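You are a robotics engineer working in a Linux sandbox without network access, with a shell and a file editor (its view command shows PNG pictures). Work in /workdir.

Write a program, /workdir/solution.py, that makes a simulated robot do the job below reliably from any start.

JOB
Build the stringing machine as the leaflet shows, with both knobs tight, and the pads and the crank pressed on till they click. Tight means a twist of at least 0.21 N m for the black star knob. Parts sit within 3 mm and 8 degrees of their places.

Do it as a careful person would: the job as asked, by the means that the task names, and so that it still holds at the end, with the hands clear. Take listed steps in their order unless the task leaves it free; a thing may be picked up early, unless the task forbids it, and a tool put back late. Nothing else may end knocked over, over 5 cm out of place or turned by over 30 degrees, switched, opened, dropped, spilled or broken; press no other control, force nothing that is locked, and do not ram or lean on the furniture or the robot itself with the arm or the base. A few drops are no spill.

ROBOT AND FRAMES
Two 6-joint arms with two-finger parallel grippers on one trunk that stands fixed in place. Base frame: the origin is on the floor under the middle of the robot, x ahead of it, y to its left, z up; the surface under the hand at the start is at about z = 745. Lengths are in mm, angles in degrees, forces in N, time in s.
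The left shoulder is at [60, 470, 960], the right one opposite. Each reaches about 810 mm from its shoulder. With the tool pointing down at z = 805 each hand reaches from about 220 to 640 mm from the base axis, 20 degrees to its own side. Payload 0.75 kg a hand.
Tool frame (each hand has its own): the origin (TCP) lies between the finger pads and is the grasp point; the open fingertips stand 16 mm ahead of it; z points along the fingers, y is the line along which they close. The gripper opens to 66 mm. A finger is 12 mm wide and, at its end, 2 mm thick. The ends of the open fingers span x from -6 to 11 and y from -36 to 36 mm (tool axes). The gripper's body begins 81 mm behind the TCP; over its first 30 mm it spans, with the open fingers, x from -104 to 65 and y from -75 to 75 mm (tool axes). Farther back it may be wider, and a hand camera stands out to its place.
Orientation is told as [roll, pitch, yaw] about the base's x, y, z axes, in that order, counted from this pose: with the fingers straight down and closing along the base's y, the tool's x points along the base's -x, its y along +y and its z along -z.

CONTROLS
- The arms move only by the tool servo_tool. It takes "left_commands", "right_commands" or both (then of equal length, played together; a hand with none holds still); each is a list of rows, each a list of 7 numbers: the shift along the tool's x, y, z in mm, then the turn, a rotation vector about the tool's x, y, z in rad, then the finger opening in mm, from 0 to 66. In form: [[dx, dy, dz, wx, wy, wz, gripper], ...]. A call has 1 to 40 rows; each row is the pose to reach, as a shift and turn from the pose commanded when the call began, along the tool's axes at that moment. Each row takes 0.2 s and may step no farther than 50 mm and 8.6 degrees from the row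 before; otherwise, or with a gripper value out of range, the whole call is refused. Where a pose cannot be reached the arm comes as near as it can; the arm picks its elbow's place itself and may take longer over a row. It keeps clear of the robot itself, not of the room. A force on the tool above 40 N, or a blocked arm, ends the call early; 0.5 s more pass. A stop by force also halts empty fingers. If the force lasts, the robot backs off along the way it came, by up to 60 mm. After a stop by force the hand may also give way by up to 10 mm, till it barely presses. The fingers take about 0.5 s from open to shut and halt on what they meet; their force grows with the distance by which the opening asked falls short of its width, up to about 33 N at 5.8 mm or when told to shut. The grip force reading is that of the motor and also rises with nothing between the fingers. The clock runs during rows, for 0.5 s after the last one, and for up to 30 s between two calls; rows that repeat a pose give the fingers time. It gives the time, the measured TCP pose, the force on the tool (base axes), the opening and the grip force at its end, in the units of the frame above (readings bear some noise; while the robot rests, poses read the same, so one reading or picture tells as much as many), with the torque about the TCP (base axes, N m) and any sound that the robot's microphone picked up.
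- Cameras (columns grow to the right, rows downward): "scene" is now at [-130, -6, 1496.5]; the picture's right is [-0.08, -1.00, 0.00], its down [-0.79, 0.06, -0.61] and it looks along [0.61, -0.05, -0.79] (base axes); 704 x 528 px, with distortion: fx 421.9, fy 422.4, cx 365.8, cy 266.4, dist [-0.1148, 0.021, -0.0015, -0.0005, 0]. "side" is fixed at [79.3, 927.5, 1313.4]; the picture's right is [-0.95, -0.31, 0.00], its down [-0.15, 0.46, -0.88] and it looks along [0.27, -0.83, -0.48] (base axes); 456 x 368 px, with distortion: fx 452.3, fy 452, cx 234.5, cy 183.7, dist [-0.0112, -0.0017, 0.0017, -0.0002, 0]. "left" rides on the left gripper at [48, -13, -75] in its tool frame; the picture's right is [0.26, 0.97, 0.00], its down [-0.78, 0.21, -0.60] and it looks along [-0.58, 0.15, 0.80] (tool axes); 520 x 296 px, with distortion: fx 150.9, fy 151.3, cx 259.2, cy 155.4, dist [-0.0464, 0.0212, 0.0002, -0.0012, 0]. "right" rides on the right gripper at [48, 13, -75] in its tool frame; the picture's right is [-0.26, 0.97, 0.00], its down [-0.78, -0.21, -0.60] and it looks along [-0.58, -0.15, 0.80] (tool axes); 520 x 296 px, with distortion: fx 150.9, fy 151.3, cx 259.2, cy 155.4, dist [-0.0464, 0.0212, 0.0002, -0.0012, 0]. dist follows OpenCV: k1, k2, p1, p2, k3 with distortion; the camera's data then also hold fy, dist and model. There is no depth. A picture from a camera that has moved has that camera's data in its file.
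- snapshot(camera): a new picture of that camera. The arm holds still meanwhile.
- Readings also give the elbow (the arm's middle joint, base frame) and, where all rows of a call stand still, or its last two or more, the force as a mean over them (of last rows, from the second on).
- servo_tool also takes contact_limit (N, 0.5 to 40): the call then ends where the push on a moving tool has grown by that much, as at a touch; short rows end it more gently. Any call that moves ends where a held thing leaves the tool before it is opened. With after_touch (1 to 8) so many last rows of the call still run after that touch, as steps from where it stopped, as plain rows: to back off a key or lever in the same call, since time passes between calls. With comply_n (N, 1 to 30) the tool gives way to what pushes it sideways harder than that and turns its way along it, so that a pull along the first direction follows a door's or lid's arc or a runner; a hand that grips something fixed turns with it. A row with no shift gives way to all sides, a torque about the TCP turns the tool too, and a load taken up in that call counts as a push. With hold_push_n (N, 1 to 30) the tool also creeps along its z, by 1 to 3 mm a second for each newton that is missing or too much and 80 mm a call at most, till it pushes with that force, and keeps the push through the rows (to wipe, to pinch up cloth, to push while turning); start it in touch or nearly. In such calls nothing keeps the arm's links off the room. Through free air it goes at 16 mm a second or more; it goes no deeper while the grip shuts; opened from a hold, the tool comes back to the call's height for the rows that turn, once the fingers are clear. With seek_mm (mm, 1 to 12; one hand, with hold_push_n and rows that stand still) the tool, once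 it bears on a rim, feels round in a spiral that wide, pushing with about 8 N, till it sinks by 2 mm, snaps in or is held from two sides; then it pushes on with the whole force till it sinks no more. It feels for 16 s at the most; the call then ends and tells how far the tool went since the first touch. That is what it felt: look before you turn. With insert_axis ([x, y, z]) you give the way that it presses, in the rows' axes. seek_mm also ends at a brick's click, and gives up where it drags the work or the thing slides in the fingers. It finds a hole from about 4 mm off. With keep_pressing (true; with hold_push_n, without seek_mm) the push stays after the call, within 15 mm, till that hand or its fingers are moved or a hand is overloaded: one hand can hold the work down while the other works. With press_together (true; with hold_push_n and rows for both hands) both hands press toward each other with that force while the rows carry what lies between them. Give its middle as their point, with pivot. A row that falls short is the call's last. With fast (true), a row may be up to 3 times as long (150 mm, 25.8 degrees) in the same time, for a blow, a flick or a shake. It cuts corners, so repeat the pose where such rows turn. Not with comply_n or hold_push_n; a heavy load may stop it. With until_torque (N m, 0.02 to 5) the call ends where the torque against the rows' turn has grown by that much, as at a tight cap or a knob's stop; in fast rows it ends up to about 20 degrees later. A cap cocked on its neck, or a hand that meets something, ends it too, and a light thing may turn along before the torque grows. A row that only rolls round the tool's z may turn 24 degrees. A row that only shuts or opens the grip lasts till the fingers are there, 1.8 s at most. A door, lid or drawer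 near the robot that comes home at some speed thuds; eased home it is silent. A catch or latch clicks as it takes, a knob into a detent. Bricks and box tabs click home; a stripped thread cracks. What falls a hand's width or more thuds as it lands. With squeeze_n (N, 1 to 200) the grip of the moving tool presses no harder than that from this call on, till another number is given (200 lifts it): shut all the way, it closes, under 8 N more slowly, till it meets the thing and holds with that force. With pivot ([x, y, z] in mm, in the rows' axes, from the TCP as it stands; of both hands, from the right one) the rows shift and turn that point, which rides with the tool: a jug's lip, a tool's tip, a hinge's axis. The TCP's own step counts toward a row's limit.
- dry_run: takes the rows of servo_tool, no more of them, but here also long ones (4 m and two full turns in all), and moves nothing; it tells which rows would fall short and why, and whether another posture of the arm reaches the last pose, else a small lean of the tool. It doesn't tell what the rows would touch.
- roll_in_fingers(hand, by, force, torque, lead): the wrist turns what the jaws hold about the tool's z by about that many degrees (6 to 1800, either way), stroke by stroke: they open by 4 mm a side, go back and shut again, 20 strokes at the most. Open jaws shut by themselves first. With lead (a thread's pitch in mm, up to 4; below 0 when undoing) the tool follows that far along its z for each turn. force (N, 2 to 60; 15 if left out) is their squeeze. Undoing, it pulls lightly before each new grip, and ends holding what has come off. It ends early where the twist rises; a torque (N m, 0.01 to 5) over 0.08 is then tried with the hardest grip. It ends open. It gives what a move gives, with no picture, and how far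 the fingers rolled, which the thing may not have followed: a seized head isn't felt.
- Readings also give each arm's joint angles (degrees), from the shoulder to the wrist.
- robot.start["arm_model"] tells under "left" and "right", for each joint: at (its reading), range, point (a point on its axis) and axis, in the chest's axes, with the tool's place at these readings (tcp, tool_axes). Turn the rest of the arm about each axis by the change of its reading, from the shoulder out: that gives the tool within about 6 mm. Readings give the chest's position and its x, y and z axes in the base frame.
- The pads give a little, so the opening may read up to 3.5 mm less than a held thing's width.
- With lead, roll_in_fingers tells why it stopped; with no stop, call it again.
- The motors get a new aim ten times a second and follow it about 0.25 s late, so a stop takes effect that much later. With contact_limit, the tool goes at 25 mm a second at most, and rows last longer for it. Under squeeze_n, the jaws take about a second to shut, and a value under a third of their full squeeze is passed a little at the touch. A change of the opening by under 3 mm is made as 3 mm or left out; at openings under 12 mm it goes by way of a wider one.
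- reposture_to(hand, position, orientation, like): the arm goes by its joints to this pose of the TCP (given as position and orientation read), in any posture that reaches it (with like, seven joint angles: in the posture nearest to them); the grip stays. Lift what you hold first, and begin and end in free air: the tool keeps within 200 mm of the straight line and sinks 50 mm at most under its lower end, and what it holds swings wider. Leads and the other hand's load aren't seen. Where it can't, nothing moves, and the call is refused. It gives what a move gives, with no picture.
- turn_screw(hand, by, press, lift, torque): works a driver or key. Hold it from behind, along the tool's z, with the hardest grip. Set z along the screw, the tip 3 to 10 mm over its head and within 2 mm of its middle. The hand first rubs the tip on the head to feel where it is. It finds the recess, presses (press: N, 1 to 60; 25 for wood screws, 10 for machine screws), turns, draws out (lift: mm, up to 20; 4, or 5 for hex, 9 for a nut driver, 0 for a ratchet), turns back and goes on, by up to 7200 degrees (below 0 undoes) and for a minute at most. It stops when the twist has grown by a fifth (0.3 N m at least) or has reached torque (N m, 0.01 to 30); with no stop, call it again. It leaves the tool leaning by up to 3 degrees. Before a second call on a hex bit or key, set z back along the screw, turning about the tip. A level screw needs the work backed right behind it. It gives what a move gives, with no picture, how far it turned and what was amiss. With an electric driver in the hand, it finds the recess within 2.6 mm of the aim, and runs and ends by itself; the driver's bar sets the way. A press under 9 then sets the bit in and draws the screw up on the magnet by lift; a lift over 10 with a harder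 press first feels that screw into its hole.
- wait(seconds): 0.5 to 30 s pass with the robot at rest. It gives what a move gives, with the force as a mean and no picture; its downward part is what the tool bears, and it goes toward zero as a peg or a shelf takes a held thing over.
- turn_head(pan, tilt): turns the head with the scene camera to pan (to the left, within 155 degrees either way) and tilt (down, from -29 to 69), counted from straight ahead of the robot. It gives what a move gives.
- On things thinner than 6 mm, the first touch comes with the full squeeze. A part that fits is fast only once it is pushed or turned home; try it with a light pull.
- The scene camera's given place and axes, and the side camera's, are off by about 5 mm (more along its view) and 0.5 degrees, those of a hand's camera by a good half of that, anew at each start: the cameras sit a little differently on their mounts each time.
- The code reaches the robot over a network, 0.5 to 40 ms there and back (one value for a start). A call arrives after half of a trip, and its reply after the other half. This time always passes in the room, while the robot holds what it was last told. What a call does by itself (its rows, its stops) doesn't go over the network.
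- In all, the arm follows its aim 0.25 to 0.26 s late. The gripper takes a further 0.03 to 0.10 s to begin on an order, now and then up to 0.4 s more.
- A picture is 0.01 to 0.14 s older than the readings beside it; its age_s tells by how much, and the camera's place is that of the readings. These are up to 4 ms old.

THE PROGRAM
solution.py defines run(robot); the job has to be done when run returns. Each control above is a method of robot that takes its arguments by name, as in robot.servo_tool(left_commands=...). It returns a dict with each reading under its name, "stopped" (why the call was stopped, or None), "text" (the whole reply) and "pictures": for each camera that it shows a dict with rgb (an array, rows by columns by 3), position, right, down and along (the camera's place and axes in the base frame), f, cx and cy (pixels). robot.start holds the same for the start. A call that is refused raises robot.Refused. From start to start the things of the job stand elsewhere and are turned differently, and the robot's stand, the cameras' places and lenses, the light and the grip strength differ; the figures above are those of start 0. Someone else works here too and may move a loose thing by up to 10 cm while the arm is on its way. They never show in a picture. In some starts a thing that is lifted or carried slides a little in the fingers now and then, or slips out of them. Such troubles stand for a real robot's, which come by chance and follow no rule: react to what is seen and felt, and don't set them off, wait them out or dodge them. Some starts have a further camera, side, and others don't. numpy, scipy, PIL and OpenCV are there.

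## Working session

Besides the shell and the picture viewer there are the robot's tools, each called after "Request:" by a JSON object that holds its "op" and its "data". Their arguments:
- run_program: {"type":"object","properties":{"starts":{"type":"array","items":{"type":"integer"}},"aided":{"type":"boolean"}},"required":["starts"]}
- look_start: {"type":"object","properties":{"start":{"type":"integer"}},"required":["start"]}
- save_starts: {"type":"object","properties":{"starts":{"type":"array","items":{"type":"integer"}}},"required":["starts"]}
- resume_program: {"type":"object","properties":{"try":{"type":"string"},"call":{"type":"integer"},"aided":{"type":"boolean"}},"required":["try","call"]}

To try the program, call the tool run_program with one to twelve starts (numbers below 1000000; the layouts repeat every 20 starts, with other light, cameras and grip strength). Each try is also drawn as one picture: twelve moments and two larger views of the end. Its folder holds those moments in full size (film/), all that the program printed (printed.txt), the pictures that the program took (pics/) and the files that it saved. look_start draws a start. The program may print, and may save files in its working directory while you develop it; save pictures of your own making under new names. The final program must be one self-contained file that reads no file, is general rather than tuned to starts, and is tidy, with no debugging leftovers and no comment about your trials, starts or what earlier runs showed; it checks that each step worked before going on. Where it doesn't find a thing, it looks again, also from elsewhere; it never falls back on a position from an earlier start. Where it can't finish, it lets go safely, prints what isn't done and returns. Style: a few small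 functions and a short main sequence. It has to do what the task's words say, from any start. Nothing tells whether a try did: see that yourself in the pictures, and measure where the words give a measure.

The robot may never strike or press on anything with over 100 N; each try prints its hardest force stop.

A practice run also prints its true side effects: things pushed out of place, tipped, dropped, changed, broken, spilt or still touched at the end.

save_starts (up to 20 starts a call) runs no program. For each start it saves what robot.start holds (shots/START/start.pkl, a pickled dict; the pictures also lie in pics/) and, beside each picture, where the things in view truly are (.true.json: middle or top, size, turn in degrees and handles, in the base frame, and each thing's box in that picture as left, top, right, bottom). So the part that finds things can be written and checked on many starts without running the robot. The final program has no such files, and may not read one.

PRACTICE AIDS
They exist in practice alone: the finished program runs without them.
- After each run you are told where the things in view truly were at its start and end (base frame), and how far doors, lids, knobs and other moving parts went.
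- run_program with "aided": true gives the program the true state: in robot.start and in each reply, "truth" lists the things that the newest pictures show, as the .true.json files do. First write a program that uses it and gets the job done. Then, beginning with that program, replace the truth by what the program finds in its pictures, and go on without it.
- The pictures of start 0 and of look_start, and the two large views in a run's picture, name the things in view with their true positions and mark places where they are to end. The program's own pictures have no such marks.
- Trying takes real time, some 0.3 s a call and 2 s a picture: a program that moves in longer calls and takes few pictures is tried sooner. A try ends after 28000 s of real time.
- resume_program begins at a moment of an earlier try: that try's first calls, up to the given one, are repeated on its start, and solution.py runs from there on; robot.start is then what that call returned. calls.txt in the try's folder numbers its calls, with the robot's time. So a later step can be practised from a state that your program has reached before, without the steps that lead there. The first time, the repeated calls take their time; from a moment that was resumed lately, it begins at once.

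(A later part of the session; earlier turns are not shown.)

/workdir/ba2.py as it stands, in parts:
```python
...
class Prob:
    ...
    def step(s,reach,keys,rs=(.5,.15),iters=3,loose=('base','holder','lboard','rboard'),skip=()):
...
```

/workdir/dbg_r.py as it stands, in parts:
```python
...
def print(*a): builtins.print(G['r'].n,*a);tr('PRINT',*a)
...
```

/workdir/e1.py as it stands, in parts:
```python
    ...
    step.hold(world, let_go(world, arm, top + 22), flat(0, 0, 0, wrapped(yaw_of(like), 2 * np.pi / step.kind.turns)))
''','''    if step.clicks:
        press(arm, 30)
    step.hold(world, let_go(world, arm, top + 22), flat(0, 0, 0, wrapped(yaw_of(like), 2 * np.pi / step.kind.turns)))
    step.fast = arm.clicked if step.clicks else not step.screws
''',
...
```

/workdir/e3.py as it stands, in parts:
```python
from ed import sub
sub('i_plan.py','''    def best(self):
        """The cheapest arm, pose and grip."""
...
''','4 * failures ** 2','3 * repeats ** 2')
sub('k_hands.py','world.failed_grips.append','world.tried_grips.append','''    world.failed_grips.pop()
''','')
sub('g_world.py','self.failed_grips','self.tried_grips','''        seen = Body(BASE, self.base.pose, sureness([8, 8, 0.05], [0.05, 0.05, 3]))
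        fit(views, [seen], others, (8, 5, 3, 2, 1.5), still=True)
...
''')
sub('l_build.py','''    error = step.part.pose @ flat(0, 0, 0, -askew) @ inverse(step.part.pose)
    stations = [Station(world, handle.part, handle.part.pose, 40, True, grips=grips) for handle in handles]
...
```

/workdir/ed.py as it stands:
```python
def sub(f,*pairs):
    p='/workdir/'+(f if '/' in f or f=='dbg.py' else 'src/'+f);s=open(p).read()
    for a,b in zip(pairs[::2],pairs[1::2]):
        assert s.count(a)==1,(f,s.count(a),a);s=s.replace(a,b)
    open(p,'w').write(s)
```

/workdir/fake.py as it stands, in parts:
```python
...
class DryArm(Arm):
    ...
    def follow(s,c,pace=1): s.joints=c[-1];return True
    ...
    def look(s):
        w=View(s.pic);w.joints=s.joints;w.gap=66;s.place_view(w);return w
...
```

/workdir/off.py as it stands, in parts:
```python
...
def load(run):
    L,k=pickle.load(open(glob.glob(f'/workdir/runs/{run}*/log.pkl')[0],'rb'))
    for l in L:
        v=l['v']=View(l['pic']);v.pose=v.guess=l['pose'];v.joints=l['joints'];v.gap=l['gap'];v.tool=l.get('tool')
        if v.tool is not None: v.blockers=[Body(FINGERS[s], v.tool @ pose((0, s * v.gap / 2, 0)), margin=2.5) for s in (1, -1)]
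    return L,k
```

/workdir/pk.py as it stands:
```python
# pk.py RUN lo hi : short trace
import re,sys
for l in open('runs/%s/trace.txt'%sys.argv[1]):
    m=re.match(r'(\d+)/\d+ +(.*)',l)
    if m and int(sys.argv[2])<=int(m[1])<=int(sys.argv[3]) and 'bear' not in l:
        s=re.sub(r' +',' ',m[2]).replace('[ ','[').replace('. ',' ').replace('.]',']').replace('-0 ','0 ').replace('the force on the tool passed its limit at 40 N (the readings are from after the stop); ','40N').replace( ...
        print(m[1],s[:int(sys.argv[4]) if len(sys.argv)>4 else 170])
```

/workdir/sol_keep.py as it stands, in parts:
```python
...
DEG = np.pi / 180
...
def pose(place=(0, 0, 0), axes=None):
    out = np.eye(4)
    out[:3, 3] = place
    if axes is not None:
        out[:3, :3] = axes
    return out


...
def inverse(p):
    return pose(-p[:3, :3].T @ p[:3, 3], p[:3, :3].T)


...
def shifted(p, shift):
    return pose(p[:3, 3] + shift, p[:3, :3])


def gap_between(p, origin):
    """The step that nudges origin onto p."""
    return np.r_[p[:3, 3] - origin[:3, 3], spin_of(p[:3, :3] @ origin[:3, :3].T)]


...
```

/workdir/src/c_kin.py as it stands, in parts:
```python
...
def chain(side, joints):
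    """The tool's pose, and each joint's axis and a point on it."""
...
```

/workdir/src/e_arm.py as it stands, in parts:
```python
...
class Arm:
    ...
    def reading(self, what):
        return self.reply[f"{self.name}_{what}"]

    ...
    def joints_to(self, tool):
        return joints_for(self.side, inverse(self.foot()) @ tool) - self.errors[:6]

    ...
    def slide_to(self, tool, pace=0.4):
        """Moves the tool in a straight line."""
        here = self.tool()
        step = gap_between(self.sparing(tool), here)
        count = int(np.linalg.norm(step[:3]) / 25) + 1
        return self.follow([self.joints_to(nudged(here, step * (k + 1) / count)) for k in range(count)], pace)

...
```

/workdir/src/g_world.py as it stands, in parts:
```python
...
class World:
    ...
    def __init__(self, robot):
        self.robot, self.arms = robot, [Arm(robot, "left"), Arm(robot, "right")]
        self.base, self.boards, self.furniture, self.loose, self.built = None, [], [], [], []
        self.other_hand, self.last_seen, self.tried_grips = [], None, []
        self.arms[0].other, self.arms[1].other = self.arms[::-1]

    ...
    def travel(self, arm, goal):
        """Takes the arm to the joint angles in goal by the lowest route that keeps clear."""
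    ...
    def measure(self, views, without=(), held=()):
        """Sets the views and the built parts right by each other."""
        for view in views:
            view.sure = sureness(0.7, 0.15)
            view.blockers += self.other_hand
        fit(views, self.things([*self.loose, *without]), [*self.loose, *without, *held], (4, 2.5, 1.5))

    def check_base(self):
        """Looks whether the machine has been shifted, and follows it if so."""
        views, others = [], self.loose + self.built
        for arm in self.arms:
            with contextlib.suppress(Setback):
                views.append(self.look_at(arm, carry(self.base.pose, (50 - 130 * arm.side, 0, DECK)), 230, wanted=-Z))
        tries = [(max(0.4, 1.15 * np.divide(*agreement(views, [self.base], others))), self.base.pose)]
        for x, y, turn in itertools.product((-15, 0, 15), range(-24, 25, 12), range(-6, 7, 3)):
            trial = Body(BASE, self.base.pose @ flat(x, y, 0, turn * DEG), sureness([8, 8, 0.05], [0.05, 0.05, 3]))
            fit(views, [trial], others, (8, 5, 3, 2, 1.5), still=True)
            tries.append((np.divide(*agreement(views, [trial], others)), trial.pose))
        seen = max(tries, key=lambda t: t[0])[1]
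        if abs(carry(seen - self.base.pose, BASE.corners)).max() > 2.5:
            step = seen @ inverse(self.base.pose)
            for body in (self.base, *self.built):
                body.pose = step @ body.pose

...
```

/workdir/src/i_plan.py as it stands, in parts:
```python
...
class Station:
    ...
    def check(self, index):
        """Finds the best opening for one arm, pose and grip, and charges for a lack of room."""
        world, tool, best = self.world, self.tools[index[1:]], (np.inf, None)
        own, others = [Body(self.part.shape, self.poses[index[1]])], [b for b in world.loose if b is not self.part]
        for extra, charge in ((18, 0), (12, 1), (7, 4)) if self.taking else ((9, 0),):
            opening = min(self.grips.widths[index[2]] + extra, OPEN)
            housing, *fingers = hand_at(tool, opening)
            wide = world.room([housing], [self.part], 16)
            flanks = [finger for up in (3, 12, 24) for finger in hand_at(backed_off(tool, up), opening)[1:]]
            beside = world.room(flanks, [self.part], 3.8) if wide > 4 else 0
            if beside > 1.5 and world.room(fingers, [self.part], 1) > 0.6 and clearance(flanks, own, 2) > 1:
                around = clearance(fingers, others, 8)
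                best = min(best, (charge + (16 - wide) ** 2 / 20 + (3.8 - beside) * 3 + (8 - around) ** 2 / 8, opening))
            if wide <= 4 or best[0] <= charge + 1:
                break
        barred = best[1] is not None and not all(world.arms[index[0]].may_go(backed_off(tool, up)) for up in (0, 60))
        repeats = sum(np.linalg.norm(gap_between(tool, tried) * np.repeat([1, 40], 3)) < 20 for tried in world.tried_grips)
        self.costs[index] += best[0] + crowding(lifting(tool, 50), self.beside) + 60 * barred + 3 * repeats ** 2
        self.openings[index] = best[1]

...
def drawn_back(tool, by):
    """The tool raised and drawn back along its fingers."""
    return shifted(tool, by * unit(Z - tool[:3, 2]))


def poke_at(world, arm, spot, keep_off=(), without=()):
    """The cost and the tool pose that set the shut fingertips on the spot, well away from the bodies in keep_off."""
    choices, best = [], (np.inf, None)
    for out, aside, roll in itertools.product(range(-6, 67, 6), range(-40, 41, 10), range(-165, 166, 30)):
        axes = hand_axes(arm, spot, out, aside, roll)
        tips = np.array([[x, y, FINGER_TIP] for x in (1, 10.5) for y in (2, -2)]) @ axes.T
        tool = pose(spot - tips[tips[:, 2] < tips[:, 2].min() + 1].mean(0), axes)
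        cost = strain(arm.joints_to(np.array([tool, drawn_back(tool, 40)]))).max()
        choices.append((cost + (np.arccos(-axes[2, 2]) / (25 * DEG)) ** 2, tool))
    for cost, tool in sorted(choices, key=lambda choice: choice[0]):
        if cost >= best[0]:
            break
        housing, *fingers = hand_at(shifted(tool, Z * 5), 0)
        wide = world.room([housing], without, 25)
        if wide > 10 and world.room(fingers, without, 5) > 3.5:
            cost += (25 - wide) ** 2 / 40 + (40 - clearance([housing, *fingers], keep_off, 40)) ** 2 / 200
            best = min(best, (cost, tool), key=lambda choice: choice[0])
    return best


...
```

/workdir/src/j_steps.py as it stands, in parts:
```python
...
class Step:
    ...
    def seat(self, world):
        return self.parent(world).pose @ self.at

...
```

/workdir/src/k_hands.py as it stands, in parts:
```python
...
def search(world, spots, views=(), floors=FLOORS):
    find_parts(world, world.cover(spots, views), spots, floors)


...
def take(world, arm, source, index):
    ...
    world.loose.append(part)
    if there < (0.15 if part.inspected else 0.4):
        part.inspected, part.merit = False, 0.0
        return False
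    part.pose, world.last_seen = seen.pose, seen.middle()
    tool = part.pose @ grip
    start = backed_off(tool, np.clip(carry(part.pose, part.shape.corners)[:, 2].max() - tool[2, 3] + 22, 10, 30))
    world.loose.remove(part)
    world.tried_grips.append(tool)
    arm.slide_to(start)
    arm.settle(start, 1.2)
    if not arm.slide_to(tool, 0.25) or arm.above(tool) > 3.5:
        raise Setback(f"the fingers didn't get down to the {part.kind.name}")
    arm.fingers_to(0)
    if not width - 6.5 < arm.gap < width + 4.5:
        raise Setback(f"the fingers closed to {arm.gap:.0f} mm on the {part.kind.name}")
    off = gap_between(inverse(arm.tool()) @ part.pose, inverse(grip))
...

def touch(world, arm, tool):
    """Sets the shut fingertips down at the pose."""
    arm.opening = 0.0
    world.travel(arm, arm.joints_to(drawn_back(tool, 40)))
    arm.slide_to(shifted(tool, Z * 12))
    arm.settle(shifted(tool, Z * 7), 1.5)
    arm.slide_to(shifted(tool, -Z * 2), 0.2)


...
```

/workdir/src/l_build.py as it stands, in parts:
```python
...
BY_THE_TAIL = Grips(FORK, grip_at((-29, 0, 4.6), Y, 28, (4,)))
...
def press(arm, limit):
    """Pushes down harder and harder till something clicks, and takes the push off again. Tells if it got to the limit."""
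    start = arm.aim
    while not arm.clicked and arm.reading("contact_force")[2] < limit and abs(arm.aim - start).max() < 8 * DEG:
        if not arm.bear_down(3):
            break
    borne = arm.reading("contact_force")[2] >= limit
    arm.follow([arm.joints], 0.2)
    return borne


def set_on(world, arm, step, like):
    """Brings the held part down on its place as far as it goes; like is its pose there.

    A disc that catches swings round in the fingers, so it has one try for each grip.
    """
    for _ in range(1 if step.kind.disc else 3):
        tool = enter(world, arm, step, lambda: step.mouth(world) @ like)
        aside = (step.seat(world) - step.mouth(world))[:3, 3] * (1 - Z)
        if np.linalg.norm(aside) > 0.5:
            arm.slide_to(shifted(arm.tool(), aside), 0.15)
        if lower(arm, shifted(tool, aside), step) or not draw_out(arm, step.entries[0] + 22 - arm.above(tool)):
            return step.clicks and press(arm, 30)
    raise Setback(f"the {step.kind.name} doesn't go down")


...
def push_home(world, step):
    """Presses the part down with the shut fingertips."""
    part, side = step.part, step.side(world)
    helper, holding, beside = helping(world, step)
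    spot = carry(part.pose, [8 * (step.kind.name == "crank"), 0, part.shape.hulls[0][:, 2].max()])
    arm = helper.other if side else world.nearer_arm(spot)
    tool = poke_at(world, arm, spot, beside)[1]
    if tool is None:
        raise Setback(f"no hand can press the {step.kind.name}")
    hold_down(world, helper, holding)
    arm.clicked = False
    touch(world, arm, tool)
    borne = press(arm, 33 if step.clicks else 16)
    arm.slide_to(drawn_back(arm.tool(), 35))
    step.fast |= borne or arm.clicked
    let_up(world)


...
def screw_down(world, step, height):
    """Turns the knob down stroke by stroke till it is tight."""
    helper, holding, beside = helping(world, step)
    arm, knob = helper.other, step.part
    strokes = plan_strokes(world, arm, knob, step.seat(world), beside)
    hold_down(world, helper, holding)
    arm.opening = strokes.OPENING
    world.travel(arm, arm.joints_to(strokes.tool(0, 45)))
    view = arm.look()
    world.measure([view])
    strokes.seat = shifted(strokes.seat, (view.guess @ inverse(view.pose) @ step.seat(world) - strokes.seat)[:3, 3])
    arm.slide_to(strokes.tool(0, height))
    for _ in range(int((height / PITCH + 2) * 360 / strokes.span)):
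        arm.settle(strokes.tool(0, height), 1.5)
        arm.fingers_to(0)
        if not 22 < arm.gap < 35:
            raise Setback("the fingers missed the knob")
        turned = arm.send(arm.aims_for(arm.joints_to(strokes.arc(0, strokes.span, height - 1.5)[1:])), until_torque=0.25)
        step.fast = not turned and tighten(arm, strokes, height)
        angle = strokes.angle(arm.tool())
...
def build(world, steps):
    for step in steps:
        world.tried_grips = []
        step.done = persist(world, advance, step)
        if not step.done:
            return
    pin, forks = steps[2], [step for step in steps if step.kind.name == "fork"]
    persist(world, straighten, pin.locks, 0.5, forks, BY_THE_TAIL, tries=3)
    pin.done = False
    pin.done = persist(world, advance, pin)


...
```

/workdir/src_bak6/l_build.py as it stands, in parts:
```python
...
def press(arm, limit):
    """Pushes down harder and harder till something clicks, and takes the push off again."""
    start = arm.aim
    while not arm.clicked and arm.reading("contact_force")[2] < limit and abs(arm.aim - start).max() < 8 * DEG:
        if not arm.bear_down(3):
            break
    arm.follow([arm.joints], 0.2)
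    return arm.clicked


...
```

```bash
cd /workdir && for r in runs/05[12]_*; do echo -n "${r:5} "; awk '/===== crank/{f=1} f' $r/trace.txt | grep -E "gauge bar|straightened" | sed -E 's/.*gauge bar [-0-9.]+ \[.* ([-0-9.]+) *\] m.*/\1/; s/.*straightened/s/' | tr '\n' ' '; echo; done; python3 pk.py 052_start94 80 135 170 | grep -v "every row"; python3 pk.py 052_start94 325 520 170 | grep -v "every row"
```

```text
051_start76 -0.8 s 0.2 
051_start77 0.2 
051_start81 -1.8 s -0.6 s -0.3 
051_start82 -1.9 s 0.2 
051_start83 
051_start84 -1.2 s -0.5 
051_start85 0.4 
051_start86 -1.2 s 0.1 
051_start87 0.2 
051_start88 0.2 
051_start89 0.3 
051_start90 0.1 
052_start100 0.7 s -0.1 
052_start101 -1.4 s -0.2 
052_start103 0.6 s -1.4 s -0.4 
052_start91 -1.5 s 0.1 
052_start92 0.6 s 0.7 s 0.7 s 
052_start93 -1.7 s -0.2 
052_start94 -0.9 s -0.8 s -0.3 
052_start95 -0.8 s -0.2 
052_start96 -0.9 s -0.1 
052_start97 -0.4 
052_start98 -0.7 s -0.8 s 0.6 s 
052_start99 -1.7 s -0.3 
89 peck [-0.9 0.5 1.4]/1 T[-6.8 3.7 -1 ] y81 t1 bar 0.0 lean 39 set [0.1 0.1] end [1.2 -1 ] lv 36 -2.8
96 peck [-0.5 -0.2 -1.3]/0 T[-7 4.8 2.4] y83 t15 bar 0.0 lean 39 set [0.1 -0.1] end [0.8 -2 ] lv 31 -5.6
97 > stop 8 (left hand): 40N
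97 lower False [2.1 -3.1 26.3 -0.9 -0.9 0.1] F[-2.7 0.6 0.8]
99 PRINT trying again: the ring doesn't go down
108 put [0.7 -1.2 -1.5]/0 T[-6.1 1 4 ] y-122 t14 bar 0.0 [351.4 258.1 754 ] [0 0 1]
125 inspect ring 0.65 True [353.7 254.3 760 ] [0 0 1] T[-8.7 3.5 0 ] y-121 t0
131 take ring left True merit 0.87 lean 40 open 66 gap 52.8 [353.5 254.5 760 ]
328 gauge tower -0.7 [0.2 -0.1 0 0 0 0.2] m 0.73 T[-6.7 5.8 -0.2] y89 t0
328 ===== fork
336 inspect fork 0.51 False [635.6 323.6 764.7] [0.1 0 1 ] T[-8.6 4.1 -0.7] y-66 t5
350 take fork left True merit 0.59 lean 15 open 66 gap 55.4 [634.4 324.2 764.9]
356 peck [-1.5 0.6 0.1]/2 T[-5.2 2.8 -3.2] y-91 t2 bar -2.2 lean 21 set [0 0.1] end [2.5 -1.3] lv 23 2.9
363 peck [-1.2 0.7 -0.1]/2 T[-6.1 3.2 -2.9] y-92 t1 bar -2.3 lean 21 set [-0.5 0.2] end [3.3 -1.4] lv 26 -0.6
370 peck [-1.5 0.7 0.1]/2 T[-6 3.3 -2.7] y-92 t1 bar -2.5 lean 21 set [-0.3 -0.3] end [2.6 -1.8] lv 26 -0.2
377 peck [-0.4 0.6 -0.4]/1 T[-5.9 2.8 -2.5] y-92 t1 bar -2.5 lean 20 set [0.2 0.6] end [3.6 -1.5] lv 25 -0.6
384 peck [-1.3 0.7 -0.1]/2 T[-5.2 3.3 -2.5] y-92 t2 bar -2.7 lean 21 set [0 -0.3] end [3.6 -1.5] lv 26 -0.6
391 peck [-0.4 0.5 -0.4]/1 T[-6.7 3.2 -2.8] y-93 t2 bar -2.9 lean 20 set [0.4 -0.2] end [3.3 -1.9] lv 25 -0.4
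400 peck [-0.4 0.5 -0.4]/1 T[-6 3.1 -2.1] y-93 t1 bar -3.0 lean 20 set [0.1 0 ] end [2.6 -1.3] lv 25 -0.1
409 peck [-0.4 0.5 -0.4]/1 T[-6 3.4 -3 ] y-92 t2 bar -2.9 lean 20 set [0.3 0 ] end [3.4 -2.2] lv 26 -0.1
416 peck [-0.3 0.5 -0.5]/1 T[-6.6 2.7 -2.1] y-93 t2 bar -2.7 lean 20 set [-0.5 0.1] end [2.2 -2.2] lv 25 -0.6
423 peck [-0.3 0.4 -0.5]/1 T[-6.3 3.2 -2.8] y-92 t2 bar -2.7 lean 20 set [-0.1 -0.3] end [2.9 -1.8] lv 25 -0.6
430 peck [-0.3 0.5 -0.5]/1 T[-6.3 3.2 -2.5] y-92 t2 bar -2.8 lean 20 set [-0.1 0.6] end [2.7 -1.6] lv 25 0.2
437 peck [-0.4 0.5 -0.5]/1 T[-6.5 3.3 -2.4] y-92 t2 bar -2.7 lean 20 set [0.1 -0.1] end [2.3 -1.6] lv 25 0.0
444 peck [-0.3 0.6 -0.4]/1 T[-6.2 2.8 -2.8] y-92 t2 bar -2.6 lean 20 set [-0.5 -0.1] end [2.9 -2.1] lv 25 -0.7
452 peck [-0.3 0.5 -0.6]/1 T[-6.2 2.8 -2 ] y-92 t2 bar -2.7 lean 20 set [0.1 -0.1] end [2.7 -1.3] lv 25 -0.3
460 peck [-1.4 0.7 0.1]/2 T[-5.6 3.2 -2.4] y-92 t2 bar -2.6 lean 21 set [-0.4 -0.4] end [2.8 -2.4] lv 26 -0.4
470 peck [-0.5 0.5 -0.4]/1 T[-5.6 2.8 -1.9] y-92 t2 bar -2.7 lean 20 set [0.2 0.1] end [3.5 -1.9] lv 25 -0.6
471 PRINT trying again: the fork doesn't go on
482 put [-0.8 -0.1 -0.3]/1 T[-6.2 2.6 -1.7] y-66 t5 bar 0.1 [630.1 331.8 753.9] [0.1 0 1 ]
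492 inspect fork 0.50 False [637.2 322.6 764.7] [0.1 0 1 ] T[-9.2 4.1 -0.7] y-66 t5
508 take fork left True merit 0.71 lean 14 open 66 gap 55.4 [637.8 322.9 764.1]
514 peck [-0.2 0 0.8]/1 T[-8.2 3.6 -2.4] y-90 t2 bar -1.4 lean 20 set [0 -0.2] end [-0.1 -0.3] lv 23 -7.7
516 > the left : [-3.6, 0.8, -6.8] stop 3 (left hand): sank; 
518 lower True [1.1 1 2.4 -0.3 -0.6 0 ] F[-11.5 10.7 4.8]
```

```bash
cd /workdir && python3 - <<'E'
from ed import sub
sub('g_world.py','''    def check_base(self):''','''    def correction(self, arm):
        """Takes a hand picture. Gives the step from where the machine is to where the arm has to aim for it."""
        view = arm.look()
        self.measure([view])
        return view.guess @ inverse(view.pose)

    def staleness(self, tool):
        """A cost for poses like those that were tried already in this step."""
        return 3 * sum(np.linalg.norm(gap_between(tool, tried) * np.repeat([1, 40], 3)) < 20 for tried in self.tried) ** 2

    def check_base(self):''','self.tried_grips = [], None, []','self.tried = [], None, []')
sub('i_plan.py','''        repeats = sum(np.linalg.norm(gap_between(tool, tried) * np.repeat([1, 40], 3)) < 20 for tried in world.tried_grips)
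''','','60 * barred + 3 * repeats ** 2','60 * barred + world.staleness(tool)',
'''        choices.append((cost + (np.arccos(-axes[2, 2]) / (25 * DEG)) ** 2, tool))''','''        choices.append((cost + (np.arccos(-axes[2, 2]) / (25 * DEG)) ** 2 + world.staleness(tool), tool))''')
sub('k_hands.py','world.tried_grips.append(tool)','world.tried.append(tool)',
'''def touch(world, arm, tool):
    """Sets the shut fingertips down at the pose."""
    arm.opening = 0.0
    world.travel(arm, arm.joints_to(drawn_back(tool, 40)))
''','''def touch(world, arm, tool, exactly=False):
    """Sets the shut fingertips down at the pose, if asked exactly as a picture from over it shows it."""
    arm.opening = 0.0
    world.travel(arm, arm.joints_to(drawn_back(tool, 40)))
    if exactly:
        tool = world.correction(arm) @ tool
''')
sub('l_build.py','world.tried_grips = []','world.tried = []',
'''and takes the push off again. Tells if it got to the limit."""''','''and takes the push off again."""''',
'''    borne = arm.reading("contact_force")[2] >= limit
    arm.follow([arm.joints], 0.2)
    return borne
''','''    arm.follow([arm.joints], 0.2)
''','''            return step.clicks and press(arm, 30)
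''','''            return press(arm, 30) if step.clicks else None
''','''    arm.clicked = False
    touch(world, arm, tool)
    borne = press(arm, 33 if step.clicks else 16)
    arm.slide_to(drawn_back(arm.tool(), 35))
    step.fast |= borne or arm.clicked
''','''    world.tried.append(tool)
    arm.clicked = False
    touch(world, arm, tool, exactly=True)
    press(arm, 33 if step.clicks else 16)
    arm.slide_to(drawn_back(arm.tool(), 35))
    step.fast |= arm.clicked
''','''    view = arm.look()
    world.measure([view])
    strokes.seat = shifted(strokes.seat, (view.guess @ inverse(view.pose) @ step.seat(world) - strokes.seat)[:3, 3])
''','''    strokes.seat = shifted(strokes.seat, (world.correction(arm) @ step.seat(world) - strokes.seat)[:3, 3])
''','''    view = arm.look()
    world.measure([view])
    as_read = view.guess @ inverse(view.pose)
''','''    as_read = world.correction(arm)
''','''        if not step.done:
            return
''','''        if not (step.done or step.clicks and step.part):
            return
''','forks, BY_THE_TAIL, tries=3)','forks, BY_THE_TAIL, tries=6)')
E
grep -n "tried" src/*.py; cat x4.py | head -40
```

```text
src/e_arm.py:12:    """A step did not work out and has to be tried anew."""
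src/g_world.py:12:        self.other_hand, self.last_seen, self.tried = [], None, []
src/g_world.py:136:        """A cost for poses like those that were tried already in this step."""
src/g_world.py:137:        return 3 * sum(np.linalg.norm(gap_between(tool, tried) * np.repeat([1, 40], 3)) < 20 for tried in self.tried) ** 2
src/k_hands.py:80:    world.tried.append(tool)
src/l_build.py:144:    world.tried.append(tool)
src/l_build.py:293:        world.tried = []
_St,N=Station,{'enter':0}
class Station(_St):
    def __init__(s,*a,**k):
        super().__init__(*a,**k)
        if N['enter']==0 and s.grips.load: s.costs[1]=np.inf;s.costs[0]=np.where(np.isfinite(s.costs[0]),np.minimum(s.costs[0],s.costs[0]-s.costs[0].min()+3),np.inf)
_enter=enter
def enter(world,arm,step,place):
    N['enter']+=1
    if N['enter']<=2:
        hover(world,arm,place,36);raise Setback('test')
    return _enter(world,arm,step,place)
wrap(Arm,'draw_in',lambda r,a:tr('drew in',a.name,a.joints/DEG,a.tool()[:3,3],a.reach(a.tool())))
def build(world,steps):
    for s in steps[1:3]: s.done=persist(world,advance,s)
```

```bash
cd /workdir && python3 - <<'E'
from ed import sub
sub('l_build.py','''            return press(arm, 30) if step.clicks else None
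''','''            if step.clicks:
                press(arm, 30)
            return
''')
E
cat > t39.py <<'E'
import re,glob,pickle,numpy as np,sys
from off import *
np.set_printoptions(precision=0,suppress=True,linewidth=200)
for r in sorted(glob.glob('runs/04[289]_*')+glob.glob('runs/05[1-9]_*')):
    L=open(r+'/trace.txt').readlines();k=None
    for i,l in enumerate(L):
        m=re.search(r'^(\d+)/.*the (\w+) slipped out of the (\w+)',l)
        if m:
            k=k or pickle.load(open(r+'/views.pkl','rb'));n=int(m[1]);s=1 if m[3]=='left' else -1
            c=[c for c in k['calls'] if c[1]==s and c[0]<n][-1]
            f=next((re.findall(r"\('%s', .*?\)"%m[2],x) for x in L[i:] if 'found' in x and "('%s'"%m[2] in x),None)
            nt=[x for x in L[:i] if ' take ' in x][-1]
            print(r[5:],n,m[2],'calls since take',n-int(nt.split('/')[0]),'before',chain(s,c[6])[0][:3,3],f)
E
python3 t39.py
```

```text
042_start48 282 fork calls since take 32 before [ 525. -314.  771.] ["('fork', 530, -297, 766, 0.68)"]
042_start58 262 tower calls since take 32 before [ 444. -473.  784.] ["('tower', 432, -475, 777, 0.82)"]
048_start65 231 tower calls since take 38 before [ 400. -557.  784.] ["('tower', 404, -566, 776, 0.77)"]
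048_start70 274 fork calls since take 3 before [462. 151. 927.] None
048_start71 859 fork calls since take 1 before [350. 130. 815.] ["('fork', 301, 244, 756, 0.69)"]
049_start70 282 fork calls since take 2 before [567. 208. 818.] ["('fork', 535, 237, 765, 0.62)"]
049_start70 352 fork calls since take 33 before [ 565. -470.  772.] ["('fork', 544, -474, 765, 0.62)"]
049_start70 1140 crank calls since take 65 before [ 352. -466.  777.] ["('crank', 324, -483, 765, 0.59)"]
049_start73 278 fork calls since take 30 before [561. 246. 770.] ["('fork', 541, 253, 765, 0.65)"]
049_start79 989 crank calls since take 6 before [ 417. -417.  811.] ["('crank', 444, -401, 774, 0.57)"]
049_start80 185 tower calls since take 2 before [401. 281. 835.] ["('tower', 377, 272, 775, 0.73)"]
051_start76 260 tower calls since take 2 before [ 417. -507.  839.] ["('tower', 376, -532, 777, 0.81)"]
051_start77 1355 wheel calls since take 1 before [ 341. -349.  827.] ["('wheel', 343, -349, 759, 0.68)"]
051_start77 1436 crank calls since take 1 before [ 372. -416.  828.] ["('crank', 397, -380, 774, 0.68)"]
051_start82 967 crank calls since take 28 before [ 379. -460.  769.] ["('crank', 348, -486, 761, 0.7)"]
051_start88 923 wheel calls since take 1 before [ 288. -257.  827.] ["('wheel', 309, -222, 759, 0.69)"]
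051_start88 944 wheel calls since take 22 before [ 318. -227.  773.] ["('wheel', 309, -225, 757, 0.55)"]
052_start100 242 fork calls since take 2 before [556. 381. 826.] ["('fork', 550, 399, 765, 0.62)"]
052_start100 280 fork calls since take 40 before [551. 375. 774.] ["('fork', 547, 394, 765, 0.62)"]
052_start96 326 fork calls since take 43 before [ 547. -509.  770.] ["('fork', 557, -531, 765, 0.67)"]
052_start97 1195 crank calls since take 21 before [ 374. -414.  774.] ["('crank', 376, -417, 774, 0.71)"]
```

```bash
cd /workdir && ls && wc -l src/*.py && cat mk.sh && cat dbg.py
```

```text
a.txt
b.txt
ba.py
ba2.py
dbg.py
dbg_r.py
dbg_x.py
dev.py
ds.py
e1.py
e2.py
e3.py
ed.py
fake.py
found.pkl
fr.py
geo.py
ih.py
ih2.py
ih3.py
init.pkl
layouts.pkl
layouts_old.pkl
lib.py
mk.sh
o1.txt
o2.txt
off.py
pics
pk.py
pm.py
runs
rv.py
s1.pkl
s2.pkl
s3.pkl
shots
shp0.py
sol_keep.py
solution.py
src
src_bak1
src_bak2
src_bak3
src_bak4
src_bak5
src_bak6
src_bak7
st.py
st2.py
st3.py
start0
t1.py
t10.py
t11.py
t2.py
t20.py
t21.py
t22.py
t23.py
t24.py
t25.py
t26.py
t27.py
t28.py
t29.py
t3.py
t30.py
t31.py
t32.py
t33.py
t34.py
t35.py
t36.py
t37.py
t38.py
t39.py
t4.py
t5.py
t6.py
t7.py
t8.py
t9.py
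tp.py
trace.txt
v
vw.py
x1.py
x2.py
x3.py
x4.py
x4lib.py
x4run.py
x5.py
x5lib.py
x5run.py
x6lib.py
x6run.py
x7run.py
x8run.py
x9.py
xa.py
xb.py
xc.py
xd.py
xlib.py
   186 src/a_geom.py
   202 src/b_view.py
    59 src/c_kin.py
    62 src/d_shapes.py
   237 src/e_arm.py
   131 src/f_base.py
   215 src/g_world.py
    78 src/h_kinds.py
   207 src/h_search.py
   233 src/i_plan.py
    61 src/j_steps.py
   208 src/k_hands.py
   314 src/l_build.py
  2193 total
#!/bin/bash
# mk.sh extra.py : solution.py = src/*.py + extra
cat src/*.py > solution.py; [ -n "$1" ] && cat "$1" >> solution.py; python3 -c "import ast;ast.parse(open('solution.py').read())"

# ======== development harness (not part of the final program)
import pickle,time,builtins,traceback,resource
np.set_printoptions(precision=1,suppress=True,linewidth=200)
RESUME=None
TR=open('trace.txt','w');VIEWS=[];D=[1,1,1,57.3,57.3,57.3];G={}
NAMES={'white bearing ring':'ring','turntable bar':'bar','yellow lock pin':'pin','black tower':'tower','support fork':'fork','toothed wheel':'wheel','green string drum':'drum','black star knob':'knob','red side pad':'pad','winding crank':'crank'}
class Spy:
    def __init__(s,r): s.r=r;s.start=r.start;s.Refused=r.Refused;s.n=RESUME[1] if RESUME else 0;s.t=0;s.truth=[];s.np=0
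    def __getattr__(s,n):
        f=getattr(s.r,n)
        def g(**k):
            s.n+=1
            try: rep=f(**k)
            except s.Refused as e: s.n-=1;tr('REFUSED',n,e);raise
            s.t=rep.get('t',s.t);s.truth=rep.get('truth',s.truth) if n=='snapshot' else s.truth
            ex=[l.replace('the commanded pose is now the measured one','').replace('tool went since the first touch','').replace('it sank and bears again, or is held from two sides','sank').replace('stopped in row','stop')[:130] for l in rep['text'].split('\n') if not l.startswith(('t:','left','right','chest','head','stops so far'))]
            if ex and n!='snapshot': tr('   >',*ex)
            return rep
        return g
def tr(*a): builtins.print('%d/%.0f'%(G['r'].n,G['r'].t),*a,file=TR,flush=True)
def print(*a): builtins.print(G['r'].n,*a);tr('PRINT',*a)
def lean(t): return int(np.degrees(np.arccos(np.clip(-t[2,2],-1,1))))
def truth(name,near):
    w=G['w'];off=w.furniture[0].pose[:3,3]*[1,1,0];ts=[t for t in G['r'].truth if NAMES.get(t['name'])==name]
    if not ts: return ''
    t=min(ts,key=lambda t:np.linalg.norm(t['centre']+off-near));return 'T%s y%.0f t%.0f'%(t['centre']+off-near,t['yaw'],t['tilt'])
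def wrap(owner,name,after):
    f=globals()[name] if owner is None else getattr(owner,name)
    def g(*a,**k):
        pre=after.pre(*a) if hasattr(after,'pre') else None
        r=f(*a,**k);after(r,*a,**({'pre':pre} if hasattr(after,'pre') else {}));return r
    globals().__setitem__(name,g) if owner is None else setattr(owner,name,g)
def barturn(w): b=G['steps'][1].part;return wrapped(yaw_of(inverse(w.base.pose)@b.pose),np.pi)/DEG if b else 0
def F(a): return 'F%s'%np.array(a.reading('contact_force'))
def snapshot_world(w): return dict(loose=[(p.kind.name,p.pose,p.merit,p.even,p.inspected) for p in w.loose],built=[(p.kind.name,p.pose) for p in w.built],held=[(a.held.kind.name,a.in_hand) if a.held else None for a in w.arms])
class Lite:
    def __init__(s,v): s.v=v
    def freeze(s):
        if s.v is not None: v=s.v;s.d=dict(pose=v.pose,tool=v.tool,gap=v.gap,joints=v.joints,told=v.told);s.v=None
def _look(v,a):
    VIEWS.append((G['r'].n,a.name,Lite(v),snapshot_world(G['w'])))
    if G['w'].furniture:
        for e in VIEWS[:-4]: e[2].freeze()
wrap(Arm,'look',_look)
CALLS=[]
def _play(r,a,*x):
    for b in (a,a.other): CALLS.append((G['r'].n,b.side,b is a,b.adrift,b.load,b.aim,b.joints,np.r_[b.reading('contact_force'),b.reading('ft_torque')],b.reading('joint angles')))
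wrap(Arm,'play',_play)
wrap(None,'merit',lambda r,*a:(G.__setitem__('m',r),G.setdefault('ms',[]).append(r)))
wrap(None,'take',lambda r,w,a,s,i:tr('take',s.part.kind.name,a.name,r,'merit %.2f lean %d open %d gap %.1f'%(G['m'],lean(s.tools[i[1:]]),s.openings[i],a.gap),s.part.middle()))
wrap(None,'inspect',lambda r,w,p:tr('inspect',p.kind.name,'%.2f'%p.merit,p.even,p.middle(),p.pose[:3,2],truth(p.kind.name,p.middle())))
def _sight(r,w,a,pre): at=r@a.tool()@a.in_hand;g=gap_between(at,r@a.tool()@a.as_taken)*D;G['sight']='moved %s/%.0f %s bar %.1f'%(g[:3],np.linalg.norm(g[3:]),truth(a.held.kind.name,carry(at,a.held.shape.middle)),yaw_of(inverse(w.base.pose)@w.built[1].pose)/DEG if 0 else barturn(w));VIEWS[-1][3].update(snapshot_world(w))
_sight.pre=lambda *a:0
wrap(None,'sight',_sight)
def _peck(r,a,t,ab,lv,f): tr('  peck' if f else '  feel',G.pop('sight',''),'lean',lean(t),'set',G.pop('set',''),'end',gap_between(a.tool(),t)[:2],'lv %.0f'%lv,r if r is None else '%.1f'%(r-lv))
wrap(None,'peck',_peck)
wrap(Arm,'settle',lambda r,a,t,w=0:G.update(set=gap_between(a.tool(),t)[:2]))
wrap(Arm,'settle',lambda r,a,t,w=0:r or tr('  settle failed',gap_between(a.tool(),t)*D))
wrap(None,'lower',lambda r,a,t,s:tr(' lower',r,gap_between(a.tool(),t)*D,F(a)))
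wrap(None,'press',lambda r,a,l:tr(' press',r,F(a)))
wrap(Arm,'bear_down',lambda r,a,f:tr('  bear',a.name,f,F(a)) if f>5 or a.clicked or a.reading('contact_force')[2]>24 else None)
wrap(None,'put',lambda r,w,a,at:tr('put',G.pop('sight',''),at[:3,3],at[:3,2]))
def _gauge(r,w,s,pre): tr('gauge',s.kind.name,'%.1f'%r,gap_between(inverse(s.seat(w))@s.part.pose,np.eye(4))*D,'m %.2f'%max(G['ms'][pre:]),truth(s.kind.name,s.part.middle()));VIEWS[-1][3].update(snapshot_world(w));VIEWS[-2][3].update(snapshot_world(w))
_gauge.pre=lambda *a:len(G.get('ms',[]))
wrap(None,'gauge',_gauge)
wrap(None,'tighten',lambda r,a,s,h:tr(' tighten',r,'h %.1f'%h,'M %.2f'%a.reading('ft_torque')[2],'gap',a.gap,'angle %.0f'%s.angle(a.tool())))
wrap(None,'plan_strokes',lambda r,*a:tr('strokes',r.span,lean(r.grip)))
wrap(None,'straighten',lambda r,*a:r or tr('straightened'))
def _found(r,w,v,s,f,pre): tr('found',len(v),'views',[(p.kind.name,*p.middle().round().astype(int).tolist(),round(float(p.merit),2)) for p in w.loose if p not in pre],'missing',[k.name for k in w.missing()])
_found.pre=lambda w,*a:list(w.loose)
wrap(None,'find_parts',_found)
def save_state(w,steps):
    d=dict(base=w.base.pose,boards=[b.pose for b in w.boards],fur=[b.pose for b in w.furniture],last=w.last_seen,arms=[{k:getattr(a,k) for k in ('errors','picture_offset','aim','trim','way','opening','adrift')} for a in w.arms],
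           steps=[(s.fast,s.done,(s.part.pose,s.part.guess) if s.part else None) for s in steps],**snapshot_world(w))
    pickle.dump(d,open('state_%d.pkl'%G['r'].n,'wb'))
def load_state(w,steps,fn):
    d=pickle.load(open(fn,'rb'));w.base=Body(BASE,d['base']);w.boards=[Body(BOARDS[s],p) for s,p in zip((1,-1),d['boards'])];w.furniture=[Body(s,p) for s,p in zip((PLATE,LEAFLET),d['fur'])];w.last_seen=d['last']
    for a,e in zip(w.arms,d['arms']): a.__dict__.update(e)
    for n,p,m,e,i in d['loose']: q=Part(KINDS[n],p);q.merit,q.even,q.inspected=m,e,i;w.loose.append(q)
    for s,(f,dn,p) in zip(steps,d['steps']):
        s.fast,s.done=f,dn
        if p: s.hold(w,Part(s.kind,p[0]),inverse(s.at)@p[1]);s.part.pose=p[0]
_persist,_leaflet,_World,_survey,_run=persist,leaflet,World,survey,run
def persist(w,action,*a,**k):
    if action is advance:
        if a[0].done: return True
        save_state(w,G['steps']);tr('=====',a[0].kind.name)
    return _persist(w,action,*a,**k)
def leaflet(): G['steps']=_leaflet();return G['steps']
def World(r): G['w']=_World(r);return G['w']
def survey(w):
    if RESUME: load_state(w,G['steps'],'/workdir/runs/%s/state_%d.pkl'%RESUME)
    else: _survey(w)
def run(robot):
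    r=G['r']=Spy(robot);t0=time.time()
    if RESUME: r.start=dict(r.start,pictures={h:{'position':[0,0,0]} for h in ('left','right')})
    try: _run(r)
    except Exception: tr(traceback.format_exc());raise
    finally:
        w=G['w'];pickle.dump(dict(base=w.base and w.base.pose,boards=[b.pose for b in w.boards],fur=[b.pose for b in w.furniture],calls=CALLS,errors=[a.errors for a in w.arms],views=[v.freeze() or dict(n=n,hand=h,**v.d,**s) for n,h,v,s in VIEWS]),open('views.pkl','wb'))
        builtins.print('calls',r.n,'robot %.0f s'%r.t,'real %.0f s'%(time.time()-t0),'MB',resource.getrusage(resource.RUSAGE_SELF).ru_maxrss//1024)
```

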